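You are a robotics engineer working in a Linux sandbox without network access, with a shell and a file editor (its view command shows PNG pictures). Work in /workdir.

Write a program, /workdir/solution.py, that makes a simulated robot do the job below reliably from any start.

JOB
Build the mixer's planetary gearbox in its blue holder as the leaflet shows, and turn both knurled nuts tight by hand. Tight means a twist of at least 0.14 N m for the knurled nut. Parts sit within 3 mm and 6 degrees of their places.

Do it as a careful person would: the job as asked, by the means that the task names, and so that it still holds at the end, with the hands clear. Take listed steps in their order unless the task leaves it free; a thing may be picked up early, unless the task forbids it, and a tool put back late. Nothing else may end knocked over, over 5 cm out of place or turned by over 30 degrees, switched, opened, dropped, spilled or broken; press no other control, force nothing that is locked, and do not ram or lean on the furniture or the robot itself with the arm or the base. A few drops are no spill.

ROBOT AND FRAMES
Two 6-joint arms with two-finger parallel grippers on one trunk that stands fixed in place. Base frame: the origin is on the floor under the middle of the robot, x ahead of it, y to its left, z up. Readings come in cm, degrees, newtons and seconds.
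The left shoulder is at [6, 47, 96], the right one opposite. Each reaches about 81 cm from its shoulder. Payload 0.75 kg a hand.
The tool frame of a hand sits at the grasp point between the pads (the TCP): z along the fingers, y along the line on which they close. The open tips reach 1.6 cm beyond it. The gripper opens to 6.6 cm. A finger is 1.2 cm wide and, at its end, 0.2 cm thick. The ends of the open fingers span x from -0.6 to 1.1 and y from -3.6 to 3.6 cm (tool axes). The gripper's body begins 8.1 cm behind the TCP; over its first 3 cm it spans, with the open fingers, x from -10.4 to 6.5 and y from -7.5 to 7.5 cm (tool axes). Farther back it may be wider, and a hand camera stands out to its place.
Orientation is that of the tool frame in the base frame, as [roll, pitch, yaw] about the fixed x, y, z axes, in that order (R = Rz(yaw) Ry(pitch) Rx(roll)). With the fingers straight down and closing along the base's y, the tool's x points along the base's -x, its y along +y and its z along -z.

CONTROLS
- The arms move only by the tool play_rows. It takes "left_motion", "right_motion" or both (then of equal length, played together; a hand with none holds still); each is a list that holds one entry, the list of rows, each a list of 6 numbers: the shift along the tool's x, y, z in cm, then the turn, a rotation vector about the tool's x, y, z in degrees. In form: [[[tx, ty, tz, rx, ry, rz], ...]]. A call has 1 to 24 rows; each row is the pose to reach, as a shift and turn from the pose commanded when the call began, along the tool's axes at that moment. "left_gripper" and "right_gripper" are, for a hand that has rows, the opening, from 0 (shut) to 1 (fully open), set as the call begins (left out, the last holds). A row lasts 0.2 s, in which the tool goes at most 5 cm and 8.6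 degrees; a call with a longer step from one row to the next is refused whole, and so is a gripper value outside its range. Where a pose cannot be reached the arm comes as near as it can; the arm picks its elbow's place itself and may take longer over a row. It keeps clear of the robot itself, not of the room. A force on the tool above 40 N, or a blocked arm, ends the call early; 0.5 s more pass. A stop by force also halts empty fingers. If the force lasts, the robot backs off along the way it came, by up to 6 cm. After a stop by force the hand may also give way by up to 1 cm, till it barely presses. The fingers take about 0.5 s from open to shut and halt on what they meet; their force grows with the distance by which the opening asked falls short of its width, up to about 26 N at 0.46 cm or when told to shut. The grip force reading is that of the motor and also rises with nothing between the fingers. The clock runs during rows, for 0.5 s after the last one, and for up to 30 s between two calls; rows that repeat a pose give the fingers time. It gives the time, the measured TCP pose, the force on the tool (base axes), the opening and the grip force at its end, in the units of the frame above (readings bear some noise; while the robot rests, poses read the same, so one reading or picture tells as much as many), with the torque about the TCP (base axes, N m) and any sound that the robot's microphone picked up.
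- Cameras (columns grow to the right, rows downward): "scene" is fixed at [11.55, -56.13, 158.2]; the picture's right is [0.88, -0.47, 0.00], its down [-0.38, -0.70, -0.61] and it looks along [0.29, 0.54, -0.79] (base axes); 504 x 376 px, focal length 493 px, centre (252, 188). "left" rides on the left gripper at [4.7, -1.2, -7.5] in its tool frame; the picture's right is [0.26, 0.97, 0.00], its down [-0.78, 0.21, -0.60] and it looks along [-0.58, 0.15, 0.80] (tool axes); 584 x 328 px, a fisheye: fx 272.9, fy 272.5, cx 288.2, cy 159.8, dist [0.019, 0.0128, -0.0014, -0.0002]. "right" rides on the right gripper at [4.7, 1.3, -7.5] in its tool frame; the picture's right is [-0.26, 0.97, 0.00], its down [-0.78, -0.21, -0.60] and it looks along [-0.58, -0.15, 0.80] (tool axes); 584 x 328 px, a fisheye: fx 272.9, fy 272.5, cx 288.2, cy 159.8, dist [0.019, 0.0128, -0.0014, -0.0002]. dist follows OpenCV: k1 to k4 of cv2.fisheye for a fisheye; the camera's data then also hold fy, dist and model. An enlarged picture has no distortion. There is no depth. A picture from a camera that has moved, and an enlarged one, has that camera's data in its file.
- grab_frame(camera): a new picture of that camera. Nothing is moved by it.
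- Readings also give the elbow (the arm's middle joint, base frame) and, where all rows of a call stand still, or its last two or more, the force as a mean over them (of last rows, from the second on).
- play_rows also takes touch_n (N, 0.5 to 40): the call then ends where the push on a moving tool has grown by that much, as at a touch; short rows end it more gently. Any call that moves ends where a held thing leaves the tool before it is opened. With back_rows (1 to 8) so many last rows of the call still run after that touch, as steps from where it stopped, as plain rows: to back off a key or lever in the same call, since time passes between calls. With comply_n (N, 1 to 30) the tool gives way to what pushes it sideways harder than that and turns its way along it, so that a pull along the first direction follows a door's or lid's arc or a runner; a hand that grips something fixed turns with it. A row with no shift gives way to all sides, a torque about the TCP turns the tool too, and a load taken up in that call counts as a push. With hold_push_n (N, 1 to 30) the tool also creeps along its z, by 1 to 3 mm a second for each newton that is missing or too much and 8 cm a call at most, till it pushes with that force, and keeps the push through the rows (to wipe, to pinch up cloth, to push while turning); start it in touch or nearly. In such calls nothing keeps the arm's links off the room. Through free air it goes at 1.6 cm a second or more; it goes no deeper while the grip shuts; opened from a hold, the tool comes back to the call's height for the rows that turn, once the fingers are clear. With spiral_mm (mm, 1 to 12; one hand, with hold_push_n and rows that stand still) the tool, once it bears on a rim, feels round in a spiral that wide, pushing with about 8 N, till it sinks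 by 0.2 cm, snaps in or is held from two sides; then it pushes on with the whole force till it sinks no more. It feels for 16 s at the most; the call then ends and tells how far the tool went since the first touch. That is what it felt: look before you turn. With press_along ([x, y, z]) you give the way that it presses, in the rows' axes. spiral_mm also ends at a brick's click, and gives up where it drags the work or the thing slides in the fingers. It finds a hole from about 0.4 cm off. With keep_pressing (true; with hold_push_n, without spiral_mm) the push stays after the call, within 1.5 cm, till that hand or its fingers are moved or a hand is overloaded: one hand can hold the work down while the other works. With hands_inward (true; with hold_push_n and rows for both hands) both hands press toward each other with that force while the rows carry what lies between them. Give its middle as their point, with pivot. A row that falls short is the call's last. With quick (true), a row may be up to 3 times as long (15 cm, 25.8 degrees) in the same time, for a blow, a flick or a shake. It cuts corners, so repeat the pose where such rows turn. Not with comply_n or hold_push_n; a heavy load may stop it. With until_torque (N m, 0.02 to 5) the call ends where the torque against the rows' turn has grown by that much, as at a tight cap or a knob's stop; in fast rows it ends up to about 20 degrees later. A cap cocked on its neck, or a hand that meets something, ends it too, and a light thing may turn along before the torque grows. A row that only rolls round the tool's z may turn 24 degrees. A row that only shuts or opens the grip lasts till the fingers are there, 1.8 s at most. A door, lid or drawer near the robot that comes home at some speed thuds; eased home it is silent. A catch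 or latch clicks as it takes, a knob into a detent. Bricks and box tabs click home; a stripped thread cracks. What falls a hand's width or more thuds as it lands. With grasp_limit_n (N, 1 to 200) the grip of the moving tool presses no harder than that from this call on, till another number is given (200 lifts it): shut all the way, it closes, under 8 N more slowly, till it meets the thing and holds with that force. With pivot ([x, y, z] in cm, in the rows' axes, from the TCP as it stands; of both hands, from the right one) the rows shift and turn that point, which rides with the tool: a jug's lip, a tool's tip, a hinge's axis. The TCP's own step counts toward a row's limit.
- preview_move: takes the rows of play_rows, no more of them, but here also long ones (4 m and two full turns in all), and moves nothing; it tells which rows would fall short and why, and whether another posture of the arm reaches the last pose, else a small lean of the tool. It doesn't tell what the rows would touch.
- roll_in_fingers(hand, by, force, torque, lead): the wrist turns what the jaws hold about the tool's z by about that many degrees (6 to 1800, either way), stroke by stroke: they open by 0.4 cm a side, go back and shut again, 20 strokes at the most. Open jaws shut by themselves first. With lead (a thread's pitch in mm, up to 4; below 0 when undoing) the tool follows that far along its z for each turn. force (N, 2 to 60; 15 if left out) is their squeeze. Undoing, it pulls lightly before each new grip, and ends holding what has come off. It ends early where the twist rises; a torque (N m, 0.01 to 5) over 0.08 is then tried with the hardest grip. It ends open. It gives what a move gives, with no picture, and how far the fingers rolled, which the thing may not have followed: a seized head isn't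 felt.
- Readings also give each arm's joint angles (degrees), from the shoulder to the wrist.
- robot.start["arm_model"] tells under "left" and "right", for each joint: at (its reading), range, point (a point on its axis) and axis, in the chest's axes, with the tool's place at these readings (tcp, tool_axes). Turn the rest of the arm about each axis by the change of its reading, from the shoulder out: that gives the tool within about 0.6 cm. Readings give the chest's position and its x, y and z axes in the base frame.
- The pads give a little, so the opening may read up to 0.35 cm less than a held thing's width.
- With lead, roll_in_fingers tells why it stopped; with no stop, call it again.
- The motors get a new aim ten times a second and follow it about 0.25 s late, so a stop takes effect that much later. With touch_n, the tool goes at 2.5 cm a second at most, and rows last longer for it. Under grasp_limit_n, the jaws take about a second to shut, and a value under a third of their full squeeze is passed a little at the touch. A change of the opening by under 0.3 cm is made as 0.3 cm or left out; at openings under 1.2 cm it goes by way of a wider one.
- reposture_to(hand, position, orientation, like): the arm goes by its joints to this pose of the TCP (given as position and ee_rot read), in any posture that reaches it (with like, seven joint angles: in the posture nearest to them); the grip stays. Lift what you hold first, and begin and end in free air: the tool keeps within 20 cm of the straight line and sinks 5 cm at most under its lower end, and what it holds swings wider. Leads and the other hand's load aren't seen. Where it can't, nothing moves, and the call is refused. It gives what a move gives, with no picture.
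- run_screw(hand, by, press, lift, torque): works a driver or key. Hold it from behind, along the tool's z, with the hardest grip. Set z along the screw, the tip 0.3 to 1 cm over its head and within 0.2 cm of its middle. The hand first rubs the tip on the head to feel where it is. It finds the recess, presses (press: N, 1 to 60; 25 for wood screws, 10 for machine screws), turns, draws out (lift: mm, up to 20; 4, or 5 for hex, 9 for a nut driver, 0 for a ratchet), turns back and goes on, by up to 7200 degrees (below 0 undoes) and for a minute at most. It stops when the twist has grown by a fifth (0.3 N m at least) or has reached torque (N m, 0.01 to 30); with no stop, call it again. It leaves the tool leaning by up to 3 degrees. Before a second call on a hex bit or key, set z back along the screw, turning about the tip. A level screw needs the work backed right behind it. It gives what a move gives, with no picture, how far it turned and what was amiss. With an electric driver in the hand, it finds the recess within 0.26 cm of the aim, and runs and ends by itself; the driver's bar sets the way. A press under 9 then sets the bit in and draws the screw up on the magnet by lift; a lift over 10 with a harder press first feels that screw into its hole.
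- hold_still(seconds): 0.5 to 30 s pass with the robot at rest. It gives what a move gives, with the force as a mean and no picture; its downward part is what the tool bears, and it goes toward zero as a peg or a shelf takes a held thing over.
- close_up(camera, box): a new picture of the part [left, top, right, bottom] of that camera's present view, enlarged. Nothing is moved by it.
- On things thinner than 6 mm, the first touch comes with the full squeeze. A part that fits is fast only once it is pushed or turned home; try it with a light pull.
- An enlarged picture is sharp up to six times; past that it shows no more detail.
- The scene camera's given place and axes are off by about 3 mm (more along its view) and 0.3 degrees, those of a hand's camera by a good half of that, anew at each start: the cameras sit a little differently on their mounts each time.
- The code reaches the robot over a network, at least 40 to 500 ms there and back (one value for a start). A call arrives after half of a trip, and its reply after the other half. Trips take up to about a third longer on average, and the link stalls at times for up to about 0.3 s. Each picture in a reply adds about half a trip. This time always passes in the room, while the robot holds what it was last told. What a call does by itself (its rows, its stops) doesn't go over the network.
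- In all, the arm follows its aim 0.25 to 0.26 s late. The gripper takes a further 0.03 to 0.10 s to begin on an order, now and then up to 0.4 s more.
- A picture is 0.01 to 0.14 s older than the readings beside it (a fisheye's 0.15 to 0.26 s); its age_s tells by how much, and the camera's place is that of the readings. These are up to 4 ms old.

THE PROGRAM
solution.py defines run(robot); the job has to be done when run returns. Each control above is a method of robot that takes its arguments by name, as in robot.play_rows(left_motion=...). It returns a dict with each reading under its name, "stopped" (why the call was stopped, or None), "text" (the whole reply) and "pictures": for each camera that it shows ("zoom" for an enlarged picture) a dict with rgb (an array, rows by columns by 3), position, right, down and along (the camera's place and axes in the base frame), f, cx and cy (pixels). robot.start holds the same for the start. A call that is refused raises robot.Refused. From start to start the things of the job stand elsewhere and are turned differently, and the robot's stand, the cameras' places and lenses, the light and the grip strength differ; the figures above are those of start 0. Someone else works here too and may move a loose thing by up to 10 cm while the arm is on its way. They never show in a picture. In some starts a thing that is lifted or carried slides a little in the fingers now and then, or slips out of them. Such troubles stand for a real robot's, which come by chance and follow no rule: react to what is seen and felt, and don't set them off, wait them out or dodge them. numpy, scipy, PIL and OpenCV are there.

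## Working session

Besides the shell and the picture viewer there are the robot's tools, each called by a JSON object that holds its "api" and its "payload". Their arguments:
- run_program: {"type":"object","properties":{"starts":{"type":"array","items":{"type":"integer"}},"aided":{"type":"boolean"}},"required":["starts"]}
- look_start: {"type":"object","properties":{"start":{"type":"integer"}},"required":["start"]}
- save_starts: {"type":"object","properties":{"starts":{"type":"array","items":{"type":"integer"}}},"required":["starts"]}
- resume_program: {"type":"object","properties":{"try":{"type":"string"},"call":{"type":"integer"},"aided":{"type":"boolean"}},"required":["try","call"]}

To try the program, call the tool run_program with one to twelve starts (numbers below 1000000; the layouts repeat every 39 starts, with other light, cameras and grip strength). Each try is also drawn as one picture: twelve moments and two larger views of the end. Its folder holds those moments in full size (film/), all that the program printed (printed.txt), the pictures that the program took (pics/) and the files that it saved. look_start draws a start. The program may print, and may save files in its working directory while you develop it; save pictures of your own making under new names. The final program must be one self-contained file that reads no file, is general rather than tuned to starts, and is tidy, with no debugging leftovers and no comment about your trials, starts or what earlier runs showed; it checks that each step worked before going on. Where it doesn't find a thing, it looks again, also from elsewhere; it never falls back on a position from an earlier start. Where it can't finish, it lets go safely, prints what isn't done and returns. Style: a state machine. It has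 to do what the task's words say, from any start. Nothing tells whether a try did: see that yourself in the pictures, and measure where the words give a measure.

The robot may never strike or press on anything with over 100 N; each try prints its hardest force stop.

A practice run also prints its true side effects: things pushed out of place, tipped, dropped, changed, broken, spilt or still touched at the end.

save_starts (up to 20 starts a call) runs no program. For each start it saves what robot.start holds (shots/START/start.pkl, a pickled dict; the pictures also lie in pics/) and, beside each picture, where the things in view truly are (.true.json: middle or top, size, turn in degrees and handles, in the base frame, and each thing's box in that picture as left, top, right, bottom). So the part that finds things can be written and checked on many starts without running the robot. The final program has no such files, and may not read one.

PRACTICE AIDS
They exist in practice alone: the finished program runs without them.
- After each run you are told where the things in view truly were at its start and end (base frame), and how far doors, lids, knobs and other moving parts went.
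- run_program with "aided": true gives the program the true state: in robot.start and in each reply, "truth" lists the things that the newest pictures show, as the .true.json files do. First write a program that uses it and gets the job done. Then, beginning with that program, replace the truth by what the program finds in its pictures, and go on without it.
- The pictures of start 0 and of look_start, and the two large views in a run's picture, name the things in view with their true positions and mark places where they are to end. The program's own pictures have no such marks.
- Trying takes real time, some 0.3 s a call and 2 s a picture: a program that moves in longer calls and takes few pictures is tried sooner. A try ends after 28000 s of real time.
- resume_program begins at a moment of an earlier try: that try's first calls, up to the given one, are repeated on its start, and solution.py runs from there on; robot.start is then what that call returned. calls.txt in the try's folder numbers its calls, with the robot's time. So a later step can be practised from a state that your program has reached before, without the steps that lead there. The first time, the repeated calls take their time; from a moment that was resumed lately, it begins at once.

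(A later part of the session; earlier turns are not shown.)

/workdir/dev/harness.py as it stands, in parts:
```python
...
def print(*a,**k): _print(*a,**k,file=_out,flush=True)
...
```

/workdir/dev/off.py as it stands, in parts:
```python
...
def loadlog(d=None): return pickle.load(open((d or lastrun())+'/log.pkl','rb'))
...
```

```bash
cd /workdir; sed -n 180,360p src/f_world.py; cat dev/n6.py; cat dev/n0.py; tail -30 runs/039_start1/notes.txt | cut -c1-260
```

```text
        if strain < 1:
            room = min(world.clearance(tool, width, points)
                       for width in {opening, kind.width if kind.eared else opening})
            if room > 0.03:
                costs[lean, yaw] = 2 * strain ** 2 + 12 * max(0, 0.6 - room) ** 2 + awkward(lean_of(tool))
    return costs


def lean_of(tool):
    return math.atan2(-tool[2, 0], -tool[2, 2]) / RAD


def awkward(lean):
    """The camera sees best from straight above, and the fingers hold best when upright."""
    return (((lean + 26) / 40) ** 2 + (lean / 32) ** 2) / 2


@dataclass
class Plan:
    arm: Arm
    thing: Thing
    goal: np.ndarray
    lean: float
    pick_yaw: float
    place_yaw: float
    cost: float = 0.0
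    fits: bool = False  # whether the part goes into the gearbox, or is only set aside

    def likeness(self, other):
        turns = wrap(np.array([self.pick_yaw - other.pick_yaw, self.place_yaw - other.place_yaw]))
        return (self.arm is other.arm) * np.exp(-((self.lean - other.lean) / 15) ** 2 - (turns / 40) ** 2).sum()


def cheapest(plans):
    return min(filter(None, plans), key=lambda plan: plan.cost, default=None)


def plan_transfer(world, arms, thing, goal, rise, failed, held=None):
    """The easiest way, unlike the failed ones, to take a part, unless it is held, to the goal."""
    kind, plans = thing.kind, []
    for arm in arms:
        if held:
            picks = {(held.lean, held.pick_yaw): 0}
        else:
            steepest = 70 if tipped(thing.frame) else 50
            picks = stances(world, arm, thing, thing.frame, open_for(kind), 5, range(-steepest, steepest + 1, 5))
        places = stances(world, arm, thing, goal, kind.width + 0.5, rise, sorted({lean for lean, _ in picks}))
        for (lean, pick_yaw), (same, place_yaw) in itertools.product(picks, places):
            if lean == same and not (kind.eared and (pick_yaw - place_yaw) % 180):
                plan = Plan(arm, thing, goal, lean, pick_yaw, place_yaw)
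                plan.cost = picks[lean, pick_yaw] + places[lean, place_yaw] + sum(map(plan.likeness, failed))
                plans.append(plan)
    return cheapest(plans)


def roomy_places(world, thing):
    """Places on the bench, the best first, where a part has room round it."""
    free = world.bench.copy()
    free[world.cells[..., 0] > world.foot - 6] = False
    for shape, frame in world.bodies(thing):
        cells = np.round((carry(frame, shape.skin)[:, :2] - world.cells[0, 0, :2]) / CELL).astype(int)
        free[tuple(np.clip(cells, 0, np.array(free.shape) - 1).T)] = False
    room = ndimage.distance_transform_edt(np.pad(free, 1))[1:-1, 1:-1] * CELL - thing.kind.size / 2
    away = length((world.cells - world.holder[:3, 3])[..., :2])
    merit = np.where((room > 1.5) & (away > 11), np.minimum(room, 5) - away / 15, -np.inf)
    while merit.max() > -np.inf:
        place = world.cells[np.unravel_index(merit.argmax(), merit.shape)]
        merit[length(world.cells - place) < 6] = -np.inf
        yield place


def plan_aside(world, arms, thing, failed, held=None):
    """A way to bring a part to a roomy place on the bench: upright, else leaning so that it falls
    upright, else as it lies."""
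    turns = [about_z(yaw) for yaw in ((0, 45, 90, 135) if thing.kind.eared else (0,))]
    rounds = [turns]
    if tipped(thing.frame) or held and abs(held.lean) > 30:
        tilt = 30 if thing.kind.reversible else thing.kind.lying[0] if thing.kind.lying else 0
        rounds.append([about_z(yaw) @ about_y(tilt) for yaw in range(0, 360, 45)])
    for turns, place in itertools.product(rounds, list(itertools.islice(roomy_places(world, thing), 8))):
        goals = [pose(place - UP * thing.kind.heights(pose(rotation=turned))[0], turned) for turned in turns]
        if plan := cheapest(plan_transfer(world, arms, thing, goal, 5, failed, held) for goal in goals):
            return plan
    return None


@dataclass
class Stroke:
    """The clockwise way of the fingers round a nut."""

    arm: Arm
    lean: float
    first: float
    span: float
    depth: float  # how much lower than to carry it they grip
    opening: float  # on the way back
    cost: float
    drift: np.ndarray = field(default_factory=lambda: np.zeros(3))  # of the arm's readings, by its end

    def tool(self, nut, share=0.0, height=0.0):
        tool = tool_for(NUT, nut, self.lean, self.first - share * self.span)
        return shifted(tool, UP * (height - self.depth) + share * self.drift)

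    def play(self, nut, start, end):
        self.arm.glide(self.arm.through(self.tool(nut, share) for share in np.linspace(start, end, 16)[1:]))


def plan_stroke(world, arms, nut, seat, spans, depth, opening, failed):
    """The easiest stroke round a nut, and of those the longest."""
    strokes = []
    for arm in arms:
        costs = stances(world, arm, nut, shifted(seat, -UP * depth), opening, 3)
        for (lean, first), span in itertools.product(costs, spans):
            worst = max(costs.get((lean, yaw % 360), np.inf) for yaw in range(first - span, first + 1, 10))
            if worst < np.inf:
                tried = sum(other.arm is arm and abs(other.lean - lean) < 12 for other in failed)
                strokes.append(Stroke(arm, lean, first, span, depth, opening, 300 / span + worst + tried))
    if not strokes:
        raise Trouble("there is no room to turn the nut")
    return cheapest(strokes)


def open_for(kind):
    return min(kind.width + 1.6, FULL_OPENING)


def lifted(arm, angles, level):
    """Raise the arm at its shoulder till the whole gripper is above a level."""
    angles = angles.copy()
    for _ in range(3):
        points = carry(arm.tool_at(angles), HAND_CORNERS)
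        lowest = points[points[:, 2].argmin()]
        angles[SHOULDER] -= max(0, level - lowest[2]) / length((lowest - arm.chain.shoulder)[:2]) / RAD
    return angles


def drawn_back(arm, angles, foot):
    """Draw the arm back till the whole gripper is before the row of leaflets."""
    tool = arm.tool_at(angles)
    x, _, z = carry(tool, HAND_CORNERS).T
    depth = (x - foot - (z - BENCH) * 15 / 27)[z < BENCH + 31].max(initial=-9) + 4
    back = arm.angles_for(shifted(tool, (-depth, 0, 0))) if depth > 0 else None
    return angles if back is None else back


def travel(arm, target, foot, hang=0.0, **options):
    """Go over everything on the bench, and before the leaflets, to a pose."""
    start, (end,) = arm.angles, arm.through([target])
    count = int(np.abs(end - start).max() / 5) + 2
    over = [lifted(arm, angles, TRAVEL + hang) for angles in np.linspace(start, end, count)]
    path = [start, over[0], *(drawn_back(arm, angles, foot) for angles in over), over[-1], end]
    arm.glide([angles for pair in itertools.pairwise(path) for angles in np.linspace(*pair, 4)[1:]], **options)


def viewpoint(arm, point, lean, yaw, distance):
    """The tool's pose from which its camera sees a point just ahead of the fingertips."""
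    rotation = about_z(yaw) @ about_y(-lean) @ DOWN
    eye = arm.mount[:3, 3]
    return pose(point - rotation @ (eye + unit(np.array([1.0, 0, 1.6]) - eye) * distance), rotation)


def bearing(arm, point):
    way = point - arm.chain.shoulder
    return math.atan2(way[1], way[0]) / RAD


def find_viewpoint(world, arm, point, distance, lean, turned):
    """The viewpoint nearest to the wished lean and turn from the arm's own line, or None."""
    choices = sorted(itertools.product(range(-50, 51, 5), range(-90, 91, 10)),
                     key=lambda choice: math.hypot(choice[0] - lean, (choice[1] - turned) / 2))
    points = world.obstacles(point)
    for lean, turned in choices:
        tool = viewpoint(arm, point, lean, bearing(arm, point) + turned + 180 * (lean < 0), distance)
        if arm.strain(tool) < 0.7 and world.clearance(tool, FULL_OPENING, points) > 2.5:
            return tool
    return None
def run(robot):
    DBG.robot=robot=Proxy(robot); job=restore()
    global plan_stroke
    nut=job.built.pop(); nut.fitted=False; job.turned=2880; job.plan=Plan(job.arms[1],nut,nut.frame,0,0,0)
    _tool=Stroke.tool; Stroke.off=0
    Stroke.tool=lambda s,*a,**k:_tool(s,*a,**k)@pose((s.off,0,0))
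    try:
      for lean,depth,off,a in COMBOS:
        arm=job.arms[a]
        costs=stances(job.world,arm,nut,shifted(job.seat,-UP*depth),2.8,3,[lean])
        c,first=min(((max(costs.get((lean,y%360),np.inf) for y in range(f-40,f+1,10)),f) for _,f in costs),default=(np.inf,0))
        if c==np.inf: print('none',lean,depth); continue
        st=Stroke(arm,lean,first,40,depth,2.8,c); st.off=off
        plan_stroke=lambda *a:st
        try:
            job.reach_nut([40],depth,2.8); out=[]
            for force in (0,0,200,200,200,200):
                job.turn_nut(force)
                l=[l for l in DBG.log if l.get('name')=='play_rows'][-3 if force else -2]; r=l['r']; n=arm.name
                Rm=Rotation.from_euler('xyz',r[n+'_ee_rot'],degrees=True).as_matrix()
                out.append('%.2f/%.2f(%.2f)'%(r[n+'_wrist_torque'][2],-(Rm.T@r[n+'_wrist_torque'])[2]/math.cos(lean*RAD),r[n+'_opening']))
            print('RESULT',n,lean,depth,off,first,*out)
        except Trouble as t: print('RESULT',lean,depth,off,t); arm.grip(2.8)
        arm.rise(3.5,.5)
    except Exception: traceback.print_exc()
    finally: dump(job)
COMBOS=[(l,d,0,1) for d in (0,.45,.8) for l in (-25,-10,0,10,25)]+[(0,.45,-.35,1),(0,.45,.35,1),(0,-.4,0,1)]
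def nut_truth(job,tag):
    for x in DBG.last or []:
        if x['name']=='knurled nut' and length(np.array(x['centre'][:2])-job.seat[:2,3])<2: print('   ',tag,'truth',x['centre'],x['foot_top_z'],'yaw',x['yaw'],'tilt',x['tilt'])
    3360 truth [45.2, -1.1, 84.2] [83.2, 85.1] yaw 152.0 tilt 0
1366: gearbox 0.71 470 [-0.03 -0.04  0.05 -0.08 -0.04 -0.14]
1367: placed 0.69 [ 0.05 -0.03 -0.02 -0.07  0.09  0.23]
    3360 truth [45.2, -1.1, 84.2] [83.2, 85.1] yaw 152.0 tilt 0
1374: stroke 3360 0 [ 0.02 -0.06 -0.01] [-5.5 -6.2 -0.3] 2.76 [ 0.3   0.15 -0.04 -0.01 -0.2  -0.06] [0. 0. 0.]
1377: stroke 3360 0 [ 0.16 -0.12 -0.02] [-7.1 -7.2 -0.6] 2.76 [ 0.08  0.12  0.1   0.04  0.2  -0.26] [0. 0. 0.]
1380: stroke 3360 200 [ 0.2  -0.13  0.1 ] [-2.6 -5.   0.6] 1.85 [-0.01  0.13 -0.03  0.14  0.14 -0.73] [0. 0. 0.]
1384: stroke 3400 200 [ 0.08 -0.08  0.1 ] [-4.2 -5.3  1.1] 1.85 [-0.08  0.11 -0.04  0.07  0.08 -0.66] [0. 0. 0.]
1388: stroke 3440 200 [ 0.08 -0.03  0.05] [-2.5 -3.6  0.6] 1.68 [-0.18 -0.01 -0.25 -0.06  0.25 -0.46] [0. 0. 0.]
1392: stroke 3480 200 [ 0.08 -0.02 -0.04] [-3.4 -3.7 -0.5] 1.65 [-0.22 -0.06 -0.14 -0.33  0.07  0.41] [0. 0. 0.]
RESULT right 25 0 0 80 -0.01/0.00(2.76) -0.02/-0.04(2.76) 0.10/0.08(1.85) 0.10/0.10(1.85) 0.05/0.03(1.68) -0.04/-0.06(1.65)
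1396: strokes right -25 290 40
1399: gearbox 0.69 1054 [-0.04  0.09 -0.    0.74 -0.5  -0.22]
1400: placed 0.81 [ 0.03  0.02  0.17 -0.38  0.21  1.73]
    3520 truth [45.0, -1.1, 84.2] [83.2, 85.1] yaw 154.0 tilt 0
1403: gearbox 0.68 1014 [-0.06 -0.03 -0.02 -0.06 -0.08  0.23]
1404: placed 0.72 [ 0.07  0.01  0.13 -0.32  0.3  -0.21]
    3520 truth [45.0, -1.1, 84.2] [83.2, 85.1] yaw 154.0 tilt 0
1413: stroke 3520 0 [-0.1   0.19  0.05] [ 8.9  6.9 -1.5] 2.76 [-0.18  0.02 -0.21  0.07 -0.06 -0.17] [0. 0. 0.]
1415: stroke 3520 0 [-0.13  0.14  0.07] [ 8.1  7.4 -2.2] 2.76 [ 0.05 -0.09 -0.17 -0.14  0.02  0.1 ] [0. 0. 0.]
1418: stroke 3520 200 [-0.03  0.13  0.22] [ 9.2  7.5 -4.6] 1.85 [-0.35  0.17  0.07  0.28  0.35 -0.68] [0. 0. 0.]
1422: stroke 3560 200 [ 0.06 -0.02  0.12] [ 7.2  5.5 -4.7] 1.85 [-0.26  0.36  0.07  0.28  0.35 -0.49] [0. 0. 0.]
1426: stroke 3600 200 [-0.07  0.16  0.22] [10.6  9.8 -4.1] 1.85 [-0.36  0.12 -0.05  0.09  0.43 -0.48] [0. 0. 0.]
1432: stroke 3640 200 [ 0.1  -0.1   0.11] [ 3.6  2.9 -2.8] 1.85 [-0.31  0.23  0.03  0.23  0.27 -0.42] [0. 0. 0.]
RESULT right -25 0.45 0 290 0.05/-0.02(2.76) 0.07/0.02(2.76) 0.22/0.17(1.85) 0.12/0.12(1.85) 0.22/0.16(1.85) 0.11/0.14(1.85)
1436: strokes right -10 290 40
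1438: gearbox 0.69 1325 [-0.1   0.02 -0.26 -0.25  0.38 -0.83]
1439: placed 0.08 [ 0.02 -0.01 -0.27 -0.08 -0.05  6.34]
    3680 truth [45.2, -1.1, 84.2] [83.2, 85.1] yaw 151.0 tilt 0
RESULT -10 0.45 0 the nut is not where it should be on its stud
```

```bash
cd /workdir; cat src/d_parts.py src/g_see.py; ls runs/039_start1 | tail; tail -20 runs/039_start1/printed.txt
```

```text
# ----------------------------------------------------------------------------------------------
# The holder and the parts. Each frame lies on the axis, at the bottom; ears lie along its y.
# ----------------------------------------------------------------------------------------------


def rectangle(x, y):
    return np.array([[x, y], [-x, y], [-x, -y], [x, -y]])


def holder_shape():
    shape = Shape(0.2).box((-4.2, 4.2), (-5.5, 5.5), (0, 0.6)).outline(rectangle(4.17, 5.46), 0.58)
    shape.outline(rectangle(2.65, 3.1), 3.6).outline(rectangle(2.65, 3.1), 0.6)
    shape.outline(rectangle(0.5, 2.8) - (3.45, 0), 0.65).circle(1.0, 2.36)
    for side in (-1, 1):
        shape.box((side * 1.9, side * 2.65), (-3.1, 3.1), (0, 3.6))
        shape.box((-2.65, 2.65), (side * 2.35, side * 3.1), (0, 3.6))
        shape.line((side * 1.9, -3.1, 3.6), (side * 1.9, 3.1, 3.6))
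        shape.line((-1.7, side * 2.35, 3.6), (1.7, side * 2.35, 3.6))
    for corner, bolt in zip(rectangle(2.65, 3.1), rectangle(3.4, 4.7)):
        shape.line((*corner, 0.6), (*corner, 3.6))
        shape.outline(heading(np.arange(6) * 60.0)[:, :2] * 0.425 + bolt, 0.9)
        shape.tube(0.37, 0, 0.9, at=bolt)
    return shape


def add_ears(shape, low, high, holes=True):
    for side, at in zip((-1, 1), STUDS):
        angles = np.arange(-135.0, 136, 15) + 90 * side
        shape.tube(0.62, low, high, 0.28 * holes, at).barrel(0.62, low, high, at)
        shape.circle(0.62, low, at, angles).circle(0.62, high, at, angles)
        shape.box((-0.35, 0.35), (side * 2.7, side * 3.1), (low, high))
        if holes:
            shape.circle(0.37, high, at)
    return shape


def housing_shape():
    shape = add_ears(Shape().drum(2.8, 1.4, 2.6, 1.62), 1.4, 2.6, holes=False)
    shape.tube(1.7, 0, 1.7, 0.82).circle(1.705, 2.6).circle(1.62, 1.7).circle(0.82, 1.7)
    for at in STUDS:
        shape.pin(0.245, 2.6, 7.52, at)
    return shape


def ring_shape(height):
    return add_ears(Shape().drum(2.8, 0, height, 2.35), 0, height)


def cover_shape():
    shape = add_ears(Shape().drum(2.8, 0, 0.7, 0.55), 0, 0.7).drum(1.47, 0.7, 1.58, 1.12)
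    return shape.circle(1.2, 1.58).circle(0.55, 0.88)


def carrier_shape(pins, low, high, top, foot):
    shape = Shape(0.1).drum(2.15, low, high - 0.045).circle(2.105, high)
    shape.tube(foot, 0, low).barrel(foot, 0.1, low)
    for at in pin_places(pins):
        shape.pin(0.29, high, top, at)
    return shape.circle(foot - 0.03, 0.1)


def pin_places(count):
    return heading(np.arange(count) * 360 / count)[:, :2] * 1.5


def bearing_shape(radius, height, bore, seal):
    shape = Shape(0.08).drum(radius, 0, height - 0.04, bore).circle(bore, height - 0.04)
    for edge in (bore + 0.045, *seal, radius - 0.043):
        shape.circle(edge, height)
    return shape


def planet_shape(height):
    shape = Shape(0.06).tube(0.85, 0, height, 0.3).teeth(18, 0.96, 0.78, height)
    shape.circle(0.38, height).circle(0.31, height - 0.07).barrel(0.97, 0, height)
    return shape.circle(0.97, 0, angles=np.arange(18) * 20.0)


def pinion_shape():
    shape = Shape(0.08).tube(0.55, 0, 1.0).teeth(12, 0.68, 0.48, 1.0).barrel(0.66, 0, 1.0)
    return shape.circle(0.66, 0, angles=np.arange(12) * 30.0).pin(0.39, 1.0, 3.8)


def nut_shape():
    ridges = np.arange(30) * 12.0
    shape = Shape(0.05).tube(0.89, 1.8, 1.9, 0.33).tube(0.94, 1.0, 1.81, 0.27).barrel(1.015, 1.0, 1.82)
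    for (radius, half, z), way in itertools.product(((0.922, 0.034, 1.9), (0.977, 0.047, 1.83)), (-1, 1)):
        out, side = heading(ridges), heading(ridges + 90) * way
        shape.add(out * radius + side * half + UP * z, unit(out - 1.1 * side))
    shape.circle(1.015, 1.0, angles=ridges).circle(0.325, 1.9).circle(0.279, 1.84)
    return shape.tube(0.6, 0, 1.0).barrel(0.6, 0, 1.0).circle(0.6, 0)


def block_shape():
    corners = rectangle(2.28, 9.6)
    shape = Shape(0.25).box((-2.28, 2.28), (-9.6, 9.6), (0, 2.72)).outline(corners, 0).outline(corners, 2.72)
    return shape.circle(0.95, 2.72, (0, -6.5)).circle(0.95, 2.72, (0, 6.5))


@dataclass(eq=False)
class Kind:
    name: str
    shape: Shape
    colour: str
    height: float
    width: float  # between the fingers
    grip: float  # how low the fingertips come, above its bottom
    period: float  # the turn after which it looks the same, 0 for any
    eared: bool = False
    reversible: bool = False
    lying: tuple = ()  # the tilts at which it rests when it has tipped over

    @property
    def size(self):
        return max(self.height, self.width + 2.5 * self.eared)

    @property
    def phases(self):
        """Turns to try, so that one of them lays its teeth about right."""
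        return np.arange(3) * self.period / 3 if 0 < self.period <= 30 else [0]

    def middle(self, frame):
        return carry(frame, UP * self.height / 2)

    def heights(self, frame):
        """How high its lowest and its highest point lie."""
        return np.sort(carry(frame, self.shape.skin)[:, 2])[[0, -1]]


STUDS = np.array([[0, -3.42], [0, 3.42]])
HOLDER = holder_shape()
HOUSING = Kind("housing", housing_shape(), "steel", 7.5, 5.6, 1.6, 180, eared=True)
LARGE_BEARING = Kind("large bearing", bearing_shape(1.6, 0.9, 0.753, (0.957, 1.425)), "red",
                     0.9, 3.2, 0.45, 0, reversible=True)
OUTPUT_CARRIER = Kind("output carrier", carrier_shape(4, 4.31, 4.85, 6.0, 0.73), "steel",
                      6.0, 4.3, 4.0, 90, lying=(71,))
STEEL_PLANET = Kind("steel planet", planet_shape(1.2), "steel",
                    1.2, 1.8, 0.55, 20, reversible=True, lying=(90,))
TALL_RING = Kind("tall black ring gear", ring_shape(2.0), "black",
                 2.0, 5.6, 0.7, 180, eared=True, reversible=True)
BLACK_CARRIER = Kind("black planet carrier", carrier_shape(3, 1.36, 1.77, 2.6, 0.66), "black",
                     2.6, 4.3, 1.25, 120, lying=(42,))
BRONZE_PLANET = Kind("bronze planet", planet_shape(0.9), "bronze",
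                     0.9, 1.8, 0.3, 20, reversible=True, lying=(90,))
SHORT_RING = Kind("short bronze ring gear", ring_shape(1.4), "bronze",
                  1.4, 5.6, 0.3, 180, eared=True, reversible=True)
PINION = Kind("motor pinion", pinion_shape(), "steel", 3.8, 0.78, 2.8, 30, lying=(95,))
COVER = Kind("end cover", cover_shape(), "steel", 1.58, 5.6, 0.15, 180, eared=True)
SMALL_BEARING = Kind("small bearing", bearing_shape(1.1, 0.7, 0.4, (0.58, 0.985)), "red",
                     0.7, 2.2, 0.2, 0, reversible=True)
NUT = Kind("knurled nut", nut_shape(), "bronze", 1.9, 2.0, 1.0, 12, lying=(90, 68))
BLOCK = Kind("wooden block", block_shape(), "bronze", 2.72, 19.2, 0, 180)
PARTS = [HOUSING, LARGE_BEARING, OUTPUT_CARRIER, STEEL_PLANET, TALL_RING, BLACK_CARRIER,
         BRONZE_PLANET, SHORT_RING, PINION, COVER, SMALL_BEARING, NUT]


# ----------------------------------------------------------------------------------------------
# The gripper, in the tool's frame.
# ----------------------------------------------------------------------------------------------

FULL_OPENING = 6.6
PINCH = np.array([0.41, 0, 1.15])
FINGER = [(1.6, -0.09, 0.91, 0, 0.18), (-1, -1.04, 1.42, 0.26, 1.35),
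          (-4.5, -2.8, 2.0, 0.48, 2.9), (-8.1, -3.2, 2.9, 0.6, 3.6)]


@functools.lru_cache(maxsize=None)
def fingers(opening):
    """Both fingers, from their sections: height, least and most x, inner and outer y."""
    shape = Shape(0.08)
    for side in (-1, 1):
        sections = [np.array([(x, side * (opening / 2 + y), z) for x, y in
                              ((back, inner), (front, inner), (front, outer), (back, outer))])
                    for z, back, front, inner, outer in FINGER]
        for lower, upper in itertools.pairwise(sections):
            shape.hull(np.vstack([lower, upper]))
        tip, above = sections[:2]
        shape.line(tip[0], tip[1]).line(tip[1], tip[2]).line(tip[0], above[0]).line(tip[2], above[2])
    return shape


def palm_shape():
    shape = Shape().box((-3.6, 3.6), (-7.5, 7.5), (-12, -8.1)).box((2, 6.7), (-3.6, 3.6), (-12, -6.9))
    shape.hull([(x, y, z) for y in (-2.4, 2.4)
                for x, z in ((-3, -8.1), (-10.5, -9.4), (-12, -12), (-9, -15), (-3, -15))])
    return shape.box((-4, 4), (-4, 4), (-24, -12))


PALM = palm_shape()
TIP_CORNERS = np.array([(x, 0, FINGER[0][0]) for x in FINGER[0][1:3]])
HAND_CORNERS = np.vstack([PINCH, *PALM.corners])
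# ----------------------------------------------------------------------------------------------
# Finding the holder, and learning from it how the arms and cameras lie off their readings.
# ----------------------------------------------------------------------------------------------


class SceneCamera:
    def __init__(self, robot):
        self.robot = robot
        self.lens = View(robot.start["pictures"]["scene"])

    def look_wide(self):
        return View(self.robot.grab_frame(camera="scene")["pictures"]["scene"])

    def look(self, point, radius):
        box = self.lens.box_round(point, radius)
        return View(self.robot.close_up(camera="scene", box=box)["pictures"]["zoom"])


def blobs(mask, least):
    count, labels, stats, middles = cv2.connectedComponentsWithStats(mask.astype(np.uint8))
    return [(labels == k, middles[k]) for k in range(1, count) if stats[k, 4] >= least]


def holder_guesses(view):
    """Places on the bench where something blue of about the holder's size lies."""
    guesses = []
    for mask, middle in blobs(view.colours["blue"], 40):
        place = view.on_level(middle, BENCH + 1.5)
        if 15 < mask.sum() / view.scale(place) ** 2 < 200 and abs(place[1]) < 30 and place[0] < 66:
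            guesses.append(pose([*place[:2], BENCH]))
    return guesses


def fit_holder(view, frame, spread, search):
    first = fit([view], [(HOLDER, frame)], frame[:3, 3], spread, search=search, reach=0.6, grain=0.12)
    frame = first.motion @ frame
    second = fit([view], [(HOLDER, frame)], frame[:3, 3], spread, reach=0.25)
    second.motion = second.motion @ first.motion
    return second


def seek_holder(camera, tilt):
    """The holder's pose as seen by a camera whose own tilt is known so well, or None."""
    for guess in holder_guesses(camera.look_wide()):
        view = camera.look(guess[:3, 3] + 2 * UP, 9)
        found = fit_holder(view, guess, spread_of([3, 3, tilt], [tilt, tilt, 2 + tilt]), 5)
        if found.match > 0.55:
            return pose([*(found.motion @ guess)[:2, 3], BENCH], yaw=yaw_of(found.motion))
    return None


def solve_offsets(arms, sights, seen):
    """Joint offsets of the arms, and the holder's pose, from sights of it: each the arm, its
    angles and the holder's pose in its camera's frame."""
    def holder_of(values):
        return pose(seen[:3, 3] + values[:3], yaw=yaw_of(seen) + values[3])

    def misses(values):
        offsets = dict(zip(arms, values[4:].reshape(-1, 6)))
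        found = [values[:4] / (0.5, 0.5, 0.05, 0.4), values[4:] / 3]
        for arm, angles, holder in sights:
            believed = arm.chain.forward(angles + offsets[arm]) @ arm.mount @ holder
            found.append(gap(believed, holder_of(values)) / np.repeat([0.2, 0.4], 3))
        return np.concatenate(found)

    values = least_squares(misses, np.zeros(4 + 6 * len(arms)), loss="soft_l1").x
    for arm, offsets in zip(arms, values[4:].reshape(-1, 6)):
        arm.offsets = offsets
    return holder_of(values)


def fit_fingers(views):
    """Where the open fingers are in views that are placed in the tool's frame."""
    def tried(share):
        start = pose(share * (views[0].eye - PINCH))
        found = fit(views, [(fingers(FULL_OPENING), start)], np.zeros(3), spread_of(0.25, 0.01),
                    search=0.6, reach=0.25)
        return found.match, found.motion @ start

    return best(map(tried, np.linspace(-0.06, 0.06, 5)))


def follow_gearbox(world, view, held):
    """The gearbox has some play in its holder: find how it sits there."""
    parts = [thing for thing in world.things if thing.fitted]
    found = fit([view], [thing.body for thing in parts], world.holder[:3, 3],
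                spread_of([0.03, 0.03, 0.002], [0.01, 0.01, 1]), [*held, (HOLDER, world.holder, 0)], reach=0.15)
    for thing in parts:
        thing.frame = found.motion @ thing.frame


def follow_carrier(world, view, carrier, held):
    """A carrier turns freely in the gearbox: find how far it has turned, with the planets on it."""
    riders = [thing for thing in world.things if thing.fitted and thing.kind.period == 20
              and 0 < thing.frame[2, 3] - carrier.frame[2, 3] < carrier.kind.height]
    group, pivot = [carrier, *riders], carrier.frame[:3, 3]
    others = held + [(*thing.body, 0.02) for thing in world.things if thing.fitted and thing not in group]
    spread = spread_of([0.03, 0.03, 0.002], [0.01, 0.01, 3])

    def tried(angle):
        start = nudge(np.r_[0, 0, 0, 0, 0, angle], pivot)
        found = fit([view], [(thing.kind.shape, start @ thing.frame) for thing in group], pivot, spread, others, reach=0.12)
        return (found.match - 0.25) * found.count - 6 * (angle != 0), found.motion @ start

    match, motion = best(map(tried, np.arange(-40, 41, 8)))
    note("carrier", match, gap(motion @ carrier.frame, carrier.frame))
    for thing in group:
        thing.frame = motion @ thing.frame


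def resting_spread(kind, frame, shift, rise):
    """How far off a part may be that lies about so on something."""
    spread = spread_of([shift, shift, rise], [2.5, 2.5, 4] if tipped(frame) else 0.4)
    spread[3:, 3:] += 16 * bool(kind.period) * np.outer(frame[:3, 2], frame[:3, 2])
    return spread


def best(tries):
    return max(tries, key=lambda entry: entry[0])


def refine(views, kind, frame, spread, others=(), search=0.0, reach=0.2):
    found = fit(views, [(kind.shape, frame)], kind.middle(frame), spread, others, search, reach, 0.05)
    return found.match, found.motion @ frame


def fit_part(view, kind, frame, spread, others=(), search=0.0):
    """A part's best match and pose near a frame. Its teeth and its close-lying rims are easily
    taken one for another, so the fit starts from several turns and distances."""
    _, frame = best(refine([view], kind, frame @ pose(yaw=angle), spread, others, search)
                    for angle in kind.phases)
    to_eye = view.eye - carry(frame, UP * kind.height)
    return best(refine([view], kind, shifted(frame, share * to_eye), spread, others, reach=0.06)
                for share in (-0.025, 0, 0.025))


def fit_slid(view, kind, frame, tool):
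    """The best match and pose of a part that may have slid and tilted between the pads."""
    pinch, spread = carry(tool, PINCH), spread_of(0.25, 3)
    return best(refine([view], kind, nudge(np.r_[-UP * sunk, tool[:3, 1] * tilt], pinch) @ frame, spread, search=0.7)
                for sunk, tilt in itertools.product((-0.4, 0, 0.4, 0.8), (0, -7, 7, -15, 15)))


def fit_caught(views, kind, seat, entry, others):
    """The best match and pose of a part that may be caught anywhere on the way to its seat."""
    tilts = [np.zeros(3), *(heading(np.arange(6) * 60.0) * 12)]
    starts = [shifted(nudge(np.r_[0, 0, 0, tilt], kind.middle(seat)) @ seat, UP * height)
              for tilt in tilts for height in np.arange(0, entry + 0.7, 0.4)]
    _, frame = best(refine(views, kind, start, spread_of(0.4, 4), others, 1.5) for start in starts)
    return best(refine(views, kind, frame @ pose(yaw=angle), spread_of(0.2, 3), others) for angle in kind.phases)
dbg_1404.jpg
dbg_1438.jpg
dbg_1439.jpg
film
film.png
log.pkl
notes.txt
pics
printed.txt
solution.py
Traceback (most recent call last):
  File "solution.py", line 2363, in run
    arm.rise(3.5,.5)
    ~~~~~~~~^^^^^^^^
  File "solution.py", line 895, in rise
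    self.slide(shifted(start, UP * 1.2), 0.15)
    ~~~~~~~~~~^^^^^^^^^^^^^^^^^^^^^^^^^^^^^^^^
  File "solution.py", line 890, in slide
    self.glide(self.line(self.tool, target), pace, **options)
               ~~~~~~~~~^^^^^^^^^^^^^^^^^^^
  File "solution.py", line 887, in line
    return self.through(between(start, end, (k + 1) / count) for k in range(count))
           ~~~~~~~~~~~~^^^^^^^^^^^^^^^^^^^^^^^^^^^^^^^^^^^^^^^^^^^^^^^^^^^^^^^^^^^^
  File "solution.py", line 880, in through
    raise Trouble("out of reach")
<run_path>.Trouble: out of reach
real 1047 s, cpu 10 s, calls 1440
```

```bash
cd /workdir; cat dev/harness.py dev/lib.py dev/t1.py; cat tile.py
```

```text
# ---- development harness ----
import pickle, time, os, traceback
np.set_printoptions(precision=2, suppress=True, linewidth=220)
class DBG: n=0; views=[]; log=[]; robot=None; t0=time.time(); truth={}; last=None
_print=print; _out=open('notes.txt','w')
def print(*a,**k): _print(*a,**k,file=_out,flush=True)
def note(*a):
    print('%d:'%DBG.n, *[('%.2f'%x if isinstance(x,(float,np.floating)) else x) for x in a])
class Proxy:
    def __init__(s,r): s._r=r; s.start=r.start; s.Refused=r.Refused; s._truth(r.start)
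    def _truth(s,r):
        if r.get('truth'): DBG.last=r['truth']
    def __getattr__(s,name):
        f=getattr(s._r,name)
        def call(**k):
            DBG.n+=1; r=f(**k); s._truth(r)
            ex=[l for l in r['text'].split('\n') if not l.startswith(('left_','right_','chest','time_s','truth')) and 'joints allow' not in l and 'cx and cy' not in l and 'stops so far' not in l]
            if ex and name not in('close_up','grab_frame'): print('%d: !!'%DBG.n,name,ex)
            DBG.log.append(dict(n=DBG.n,name=name,args=k,r={a:b for a,b in r.items() if a not in('pictures','text')}))
            return r
        return call
_init=View.__init__
def _vinit(s,picture,frame=None):
    _init(s,picture,frame); s.n=DBG.n; s.marks=[]; s.meta={k:v for k,v in picture.items() if k!='rgb'}
    flush_views(); DBG.views.append(s)
View.__init__=_vinit
def flush_views(keep=3):
    while len(DBG.views)>keep:
        v=DBG.views.pop(0)
        if not v.marks: continue
        im=cv2.resize((255*(v.rgb/255.)**.8).astype(np.uint8),None,fx=1.5,fy=1.5,interpolation=cv2.INTER_CUBIC)
        for k,px in enumerate(v.marks[-4:]):
            for u in (px+.5)*1.5-.5: cv2.circle(im,tuple(np.round(u*16).astype(int).tolist()),13,[(255,0,0),(0,255,255),(255,0,255),(255,255,0)][k],-1,cv2.LINE_AA,4)
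        cv2.imwrite('dbg_%04d.jpg'%v.n,im[...,::-1])
_fit=fit
def fit(views,bodies,pivot,spread,others=(),*a,**k):
    r=_fit(views,bodies,pivot,spread,others,*a,**k)
    for v in views:
        key=tuple(id(b[0]) for b in bodies); px=v.edges([(s,r.motion@f) for s,f in bodies],others)[1]
        if getattr(v,'key',None)==key:
            if r.match>=v.best: v.marks[-1]=px; v.best=r.match
        else: v.marks.append(px); v.key=key; v.best=r.match
        DBG.log.append(dict(fit=v.n,meta=v.meta,frame=v.frame,bodies=[(shape_name(s),f) for s,f in bodies],others=[(shape_name(s),f,g) for s,f,g in [*others,*v.blockers]],motion=r.motion,match=r.match))
    return r
KINDS_BY={'gearbox housing':HOUSING,'large ball bearing':LARGE_BEARING,'output carrier':OUTPUT_CARRIER,'steel planet gear':STEEL_PLANET,'tall black ring gear':TALL_RING,'black planet carrier':BLACK_CARRIER,'bronze planet gear':BRONZE_PLANET,'short bronze ring gear':SHORT_RING,'motor pinion':PINION,'gearbox end cover':COVER,'small ball bearing':SMALL_BEARING,'knurled nut':NUT}
def shape_name(s):
    for n,k in globals().items():
        if k is s or (isinstance(k,Kind) and k.shape is s): return n
    return round(2*abs(s.corners[0][0][1]),1) if len(s.corners)==6 else None
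def true_thing(x):
    k=KINDS_BY[x['name']]; return Thing(k,pose([*x['centre'][:2],x['foot_top_z'][0]],yaw=x['yaw']+90*k.eared))
def show_truth(kind):
    for x in DBG.last or []:
        if KINDS_BY.get(x['name']) is kind: print('   truth',x['centre'],x['foot_top_z'],'yaw',x['yaw'],'tilt',x['tilt'])
def dump(job):
    flush_views(0); pickle.dump(DBG.log,open('log.pkl','wb')); _print('real %.0f s, cpu %.0f s, calls %d'%(time.time()-DBG.t0,time.process_time(),DBG.n))
_drive=Arm.drive
def _d(s,path,**k):
    q0=s.angles.copy(); l0=s.lead; pl=s.play.copy()
    try: return _drive(s,path,**k)
    finally: DBG.log.append(dict(drive=DBG.n,arm=s.name,q0=q0,lead0=l0,aim=np.array(path[-1]),q=s.angles.copy(),lead=s.lead,lag=s.lag.copy(),play=pl,force=s.force,n=len(path)))
Arm.drive=_d
class _P(pickle.Pickler):
    def persistent_id(s,o):
        if isinstance(o,Proxy): return ('robot',)
        if isinstance(o,(Kind,enum.Enum)) or (isinstance(o,Shape) and o is HOLDER) or (isinstance(o,type) and o.__module__==__name__):
            if isinstance(o,enum.Enum): return ('e',type(o).__name__,o.name)
            for n,k in globals().items():
                if k is o: return ('g',n)
        if isinstance(o,View): return ('view',getattr(o,'role','scene'),o.meta)
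class _U(pickle.Unpickler):
    def persistent_load(s,p):
        if p[0]=='robot': return DBG.robot
        if p[0]=='g': return globals()[p[1]]
        if p[0]=='e': return globals()[p[1]][p[2]]
        return View({**p[2],'rgb':np.zeros((328,584,3) if p[2].get('model')=='fisheye' else (376,504,3),np.uint8)})
def checkpoint(job):
    with open('state_%04d.pkl'%DBG.n,'wb') as f: _P(f).dump((DBG.n,job))
def restore():
    import io,base64
    DBG.n,job=_U(io.BytesIO(base64.b64decode(RESUME))).load()
    for k,v in dict(turned=0,stroke=None,failed=[],failed_strokes=[],doubts=[],interrupted=State.CHOOSE).items(): job.__dict__.setdefault(k,v)
    job.plan=None; return job
RESUME=None
import sys,glob,pickle,json,os; sys.path.insert(0,'/workdir'); sys.path.insert(0,'/workdir/dev')
from off import *
for _f in sorted(glob.glob('/workdir/src/*.py')): exec(compile(open(_f).read(),_f,'exec'))
def draw(view,bodies,others=(),z=1.0,col=(255,0,0),im=None,gamma=.8):
    if im is None:
        im=cv2.resize((255*(view.rgb/255.)**gamma).astype(np.uint8),None,fx=z,fy=z,interpolation=cv2.INTER_CUBIC)
    _,px,_=view.edges(bodies,others)
    for u in (px+.5)*z-.5: cv2.circle(im,tuple(np.round(u*16).astype(int)),12,col,-1,cv2.LINE_AA,4)
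    return im
def shapefit(build,par,free,obs,prior,rounds=4,verbose=True):
    """obs: list of [view, frame]; fits the free parameters of build(par) and each frame"""
    par=dict(par)
    for it in range(rounds):
        sh=build(par); n=len(free); A=np.eye(n)*4; b=np.zeros(n); ms=[]
        sp=sh.spacing
        for o in obs:
            v,T=o
            f=fit([v],[(sh,T)],T[:3,3],prior,reach=.15 if it<2 else .08); o[1]=T=f.motion@T; ms.append(f.match)
            eye=carry(inverse(T),v.eye); L,_=sh.edges(eye); pts,px,nr=v.edges([(sh,T)])
            if len(pts)<10: continue
            from scipy.spatial import cKDTree
            idx=cKDTree(carry(T,L)).query(pts)[1]
            Jp=np.zeros((len(pts),n))
            for k,name in enumerate(free):
                for e in (1e-4,-1e-4):
                    L2,_=build({**par,name:par[name]+e}).edges(eye)
                    if len(L2)==len(L): Jp[:,k]=((v.project(carry(T,L2[idx]))-px)*nr).sum(1)/e; break
            Jc=np.einsum('nk,nkj->nj',nr,pixel_rates(v,pts,T[:3,3]))
            w=int(max(3,(.1 if it<rounds-3 else .04)*v.scale(T[:3,3])))
            pl,cl=v.steps_across(px,nr,w); lk=cl*np.exp(-.5*(pl/(w/2.5))**2); lk/=lk.sum(1,keepdims=True)+.2
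            W=lk.sum(1); r=(lk*pl).sum(1)
            C=(Jc.T*W)@Jc+np.linalg.inv(prior)*4; B=(Jp.T*W)@Jc
            A+=(Jp.T*W)@Jp-B@np.linalg.solve(C,B.T); b+=Jp.T@r-B@np.linalg.solve(C,Jc.T@r)
        dp=np.linalg.solve(A,b)
        for k,name in enumerate(free): par[name]+=dp[k]
    if verbose: print(' '.join(f'{k}={par[k]:.3f}' for k in free),'match %.2f'%np.mean(ms))
    return par
def loadpic(d,n):
    calls=[int(l.split()[0]) for l in open(d+'/calls.txt') if 'close_up' in l or 'grab_frame' in l]
    fs=sorted([f for f in glob.glob(f'{d}/pics/*.png') if not os.path.basename(f).startswith('000')],key=lambda f:int(os.path.basename(f).split('_')[0]))
    f=fs[calls.index(n)-len(calls)]; c=json.load(open(f[:-4]+'.json')); c={k:(np.array(v) if isinstance(v,list) else v) for k,v in c.items()}
    c['rgb']=cv2.imread(f)[...,::-1].copy(); return c
def logged_views(d,name,least=.5):
    """last fit of each picture whose only body is this kind: [view, frame]"""
    out={}
    for l in loadlog(d):
        if 'fit' in l and [b[0] for b in l['bodies']]==[name] and l['match']>least: out[l['fit']]=l
    obs=[]
    for n,l in out.items():
        v=View(loadpic(d,n),l['frame']); v.n=n
        g=lambda s:fingers(s) if isinstance(s,float) else (globals()[s].shape if isinstance(globals()[s],Kind) else globals()[s])
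        v.blockers=[(g(s),f,gr) for s,f,gr in l['others'] if s is not None]
        obs.append([v,l['motion']@l['bodies'][0][1]])
    return obs
def radial(v,T,z,r0,r1,at=(0,0),least=4,a=np.arange(0,360,4.)):
    r=np.arange(r0,r1,.008)
    P=carry(T,(heading(a)[:,None]*r[None,:,None]+[*at,z]).reshape(-1,3)); px=v.project(P).reshape(len(a),len(r),2)
    S=v.sample(px); g=length(np.diff(S,axis=1)); ok=v.sees(P).reshape(len(a),len(r))[:,1:]
    g=(g*ok).sum(0)/(ok.sum(0)+1e-9); rr=r[1:]-.004
    pk=[i for i in range(1,len(g)-1) if g[i]>g[i-1] and g[i]>=g[i+1] and g[i]>least]
    return ' '.join('%.3f(%d)'%(rr[i]+.004*(g[i-1]-g[i+1])/(g[i-1]-2*g[i]+g[i+1]),g[i]) for i in pk)
def survey_data(d):
    H,S=pickle.load(open(d+'/S.pkl','rb'))
    for s in S:
        v=s['view']=View(loadpic(d,s['n']),s['frame'])
        if s['tool'] is not None: v.blockers.append((fingers(6.6),s['tool'],.06))
    return H,S
_h=open('/workdir/dev/harness.py').read(); exec(_h[_h.index('KINDS_BY='):_h.index('def show_truth')])
def zooms(runs):
    out=[]
    for d in runs:
        H,S=survey_data(d); 
        allt={(x['name'],tuple(x['centre'])):x for s in S for x in s['truth'] if x['name'] in KINDS_BY}
        for s in S:
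            if s['tag']!='zoom': continue
            v=s['view']; x=min(allt.values(),key=lambda x:length(v.project(np.array(x['centre']))-v.size/2))
            out.append((d,H,v,x,list(allt.values())))
    return out

def load_state(d,n):
    import io,types
    class U(pickle.Unpickler):
        def find_class(s,m,name): return globals()[name] if name in globals() and isinstance(globals()[name],type) and m not in('numpy',) and not m.startswith('numpy') else super().find_class(m,name)
        def persistent_load(s,p):
            if p[0]=='robot': return None
            if p[0]=='g': return globals()[p[1]]
            if p[0]=='e': return globals()[p[1]][p[2]]
            return View({**p[2],'rgb':np.zeros((328,584,3) if p[2].get('model')=='fisheye' else (376,504,3),np.uint8)})
    return U(open('%s/state_%04d.pkl'%(d,n),'rb')).load()[1]
def note(*a): print(*[('%.2f'%x if isinstance(x,(float,np.floating)) else x) for x in a])
np.set_printoptions(precision=2, suppress=True, linewidth=220)
UPTO=19
def judge(job):
    thing=job.plan.thing
    xs=[x for x in DBG.last or [] if KINDS_BY.get(x['name']) is thing.kind]
    x=min(xs,key=lambda x:length(np.array(x['centre'])-thing.middle),default=None)
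    if x is None: return
    ok=x['tilt']<4 and abs(x['foot_top_z'][0]-job.seat[2,3])<.35
    print('   TRUTH',x['centre'],x['foot_top_z'],'tilt',x['tilt'],'seat z %.2f'%job.seat[2,3],'' if ok else 'BAD')
class Stop(Exception): pass
_next=Job.next_step
def _n(job): judge(job); return _next(job)
Job.next_step=_n
_choose=Job.choose
def _c(job):
    if getattr(job,'judged',None)!=len(job.built):
        job.judged=len(job.built); checkpoint(job); note('T',len(job.built),'%.0f'%(time.time()-DBG.t0))
        if not job.built: note('STOCK',[(t.kind.name,t.frame[:3,3].round(1).tolist(),round(tilt_of(t.frame))) for t in job.world.things if t.frame[2,3]>74.01 or tipped(t.frame)],len(job.world.things),[k.name for k in job.lacking()])
    if len(job.built)>=UPTO: raise Stop
    return _choose(job)
Job.choose=_c
def run(robot):
    DBG.robot=robot=Proxy(robot); job=restore() if RESUME else Job(robot)
    try: job.run()
    except Stop: pass
    except Exception: traceback.print_exc()
    finally: _print('built',len(job.built),job.doubts); dump(job)
#!/usr/bin/env python3
"""tile.py out cols scale files... : contact sheet"""
import sys, cv2, numpy as np, os
def tile(ims, cols, scale=1.0, labels=None):
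    ims=[cv2.resize(i,None,fx=scale,fy=scale,interpolation=cv2.INTER_AREA if scale<1 else cv2.INTER_CUBIC) if scale!=1 else i for i in ims]
    H=max(i.shape[0] for i in ims); W=max(i.shape[1] for i in ims)
    rows=(len(ims)+cols-1)//cols
    o=np.zeros((rows*H,cols*W,3),np.uint8)
    for k,i in enumerate(ims):
        if i.ndim==2: i=cv2.cvtColor(i,cv2.COLOR_GRAY2BGR)
        y,x=(k//cols)*H,(k%cols)*W
        o[y:y+i.shape[0],x:x+i.shape[1]]=i
        if labels: 
            cv2.putText(o,labels[k],(x+3,y+14),0,0.45,(0,0,0),3); cv2.putText(o,labels[k],(x+3,y+14),0,0.45,(0,255,255),1)
    return o
if __name__=='__main__':
    out,cols,scale=sys.argv[1],int(sys.argv[2]),float(sys.argv[3])
    fs=sys.argv[4:]
    cv2.imwrite(out,tile([cv2.imread(f) for f in fs],cols,scale,[os.path.basename(f)[:-4] for f in fs]))
```

```bash
cd /workdir; python3 tile.py v/a.png 2 0.6 runs/039_start1/dbg_1403.jpg runs/039_start1/dbg_1404.jpg runs/039_start1/dbg_1438.jpg runs/039_start1/dbg_1439.jpg; cat > /tmp/x.py <<'E'
exec(open('/workdir/dev/lib.py').read())
L=loadlog('runs/039_start1')
for l in L:
    if l.get('drive',0)>=1430: print(l['drive'],l['arm'],l['q0'],l['aim'],l['q'],l['n'])
    if l.get('n',0)>=1432 and 'name' in l: print(l['n'],l['name'],l['r'].get('right_position'),l['r'].get('right_ee_rot'),l['r'].get('right_joint angles'))
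E
python3 /tmp/x.py
```

```text
1430 right [ 40.48  51.79  50.66  27.34  71.32 106.62] [ 40.23  51.89  50.67  27.79  71.33 106.48] [ 40.29  51.72  50.77  27.36  71.32 106.51] 2
1432 play_rows [45.45, -2.45, 85.25] [-176.2, -24.4, 65.0] [44.5, 41.3, 0.0, 70.6, 16.3, 47.4, 149.8]
1432 right [ 40.12  51.86  50.4   27.6   71.73 106.37] [ 45.35  39.7   71.25  16.47  46.75 151.11] [ 44.5   41.33  70.6   16.27  47.47 149.82] 11
1433 play_rows [45.14, -2.12, 85.44] [-176.0, -24.8, 64.3] [45.0, 40.9, 0.0, 71.0, 16.3, 46.9, 150.8]
1434 play_rows [45.34, -2.01, 85.66] [-176.0, -26.8, 105.0] [40.4, 51.7, 0.0, 50.7, 27.4, 71.4, 107.0]
1434 right [ 44.98  40.96  71.03  16.26  46.86 150.85] [ 40.56  51.81  50.99  27.83  70.91 106.68] [ 40.45  51.69  50.8   27.4   71.35 107.  ] 11
1435 play_rows [45.43, -1.96, 86.81] [-175.7, -26.8, 104.3] [40.4, 51.2, 0.0, 49.4, 27.3, 73.0, 108.4]
1435 right [ 40.45  51.69  50.8   27.4   71.35 107.  ] [ 40.69  49.37  50.13  27.28  72.44 108.25] [ 40.42  51.27  49.38  27.18  72.97 108.46] 8
1436 play_rows [45.29, -2.07, 88.81] [-175.3, -26.7, 104.5] [40.4, 50.3, 0.0, 47.4, 26.9, 76.1, 109.6]
1436 right [ 40.42  51.27  49.38  27.18  72.97 108.46] [ 40.69  48.01  48.24  26.82  75.41 109.55] [ 40.39  50.26  47.43  26.86  76.12 109.65] 5
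1437 play_rows [45.59, -1.75, 89.68] [-177.3, -11.5, 106.7] [45.0, 61.6, 0.0, 20.4, 11.5, 94.8, 119.3]
1437 right [ 40.39  50.26  47.43  26.86  76.12 109.65] [ 45.44  60.81  23.22  11.38  93.79 119.54] [ 45.05  61.66  20.23  11.44  94.9  119.38] 7
1438 close_up None None None
1439 close_up None None None
1440 play_rows [45.48, -1.79, 89.46] [-177.0, -11.1, 106.6] [45.2, 61.7, 0.0, 20.5, 11.3, 95.0, 119.5]
```

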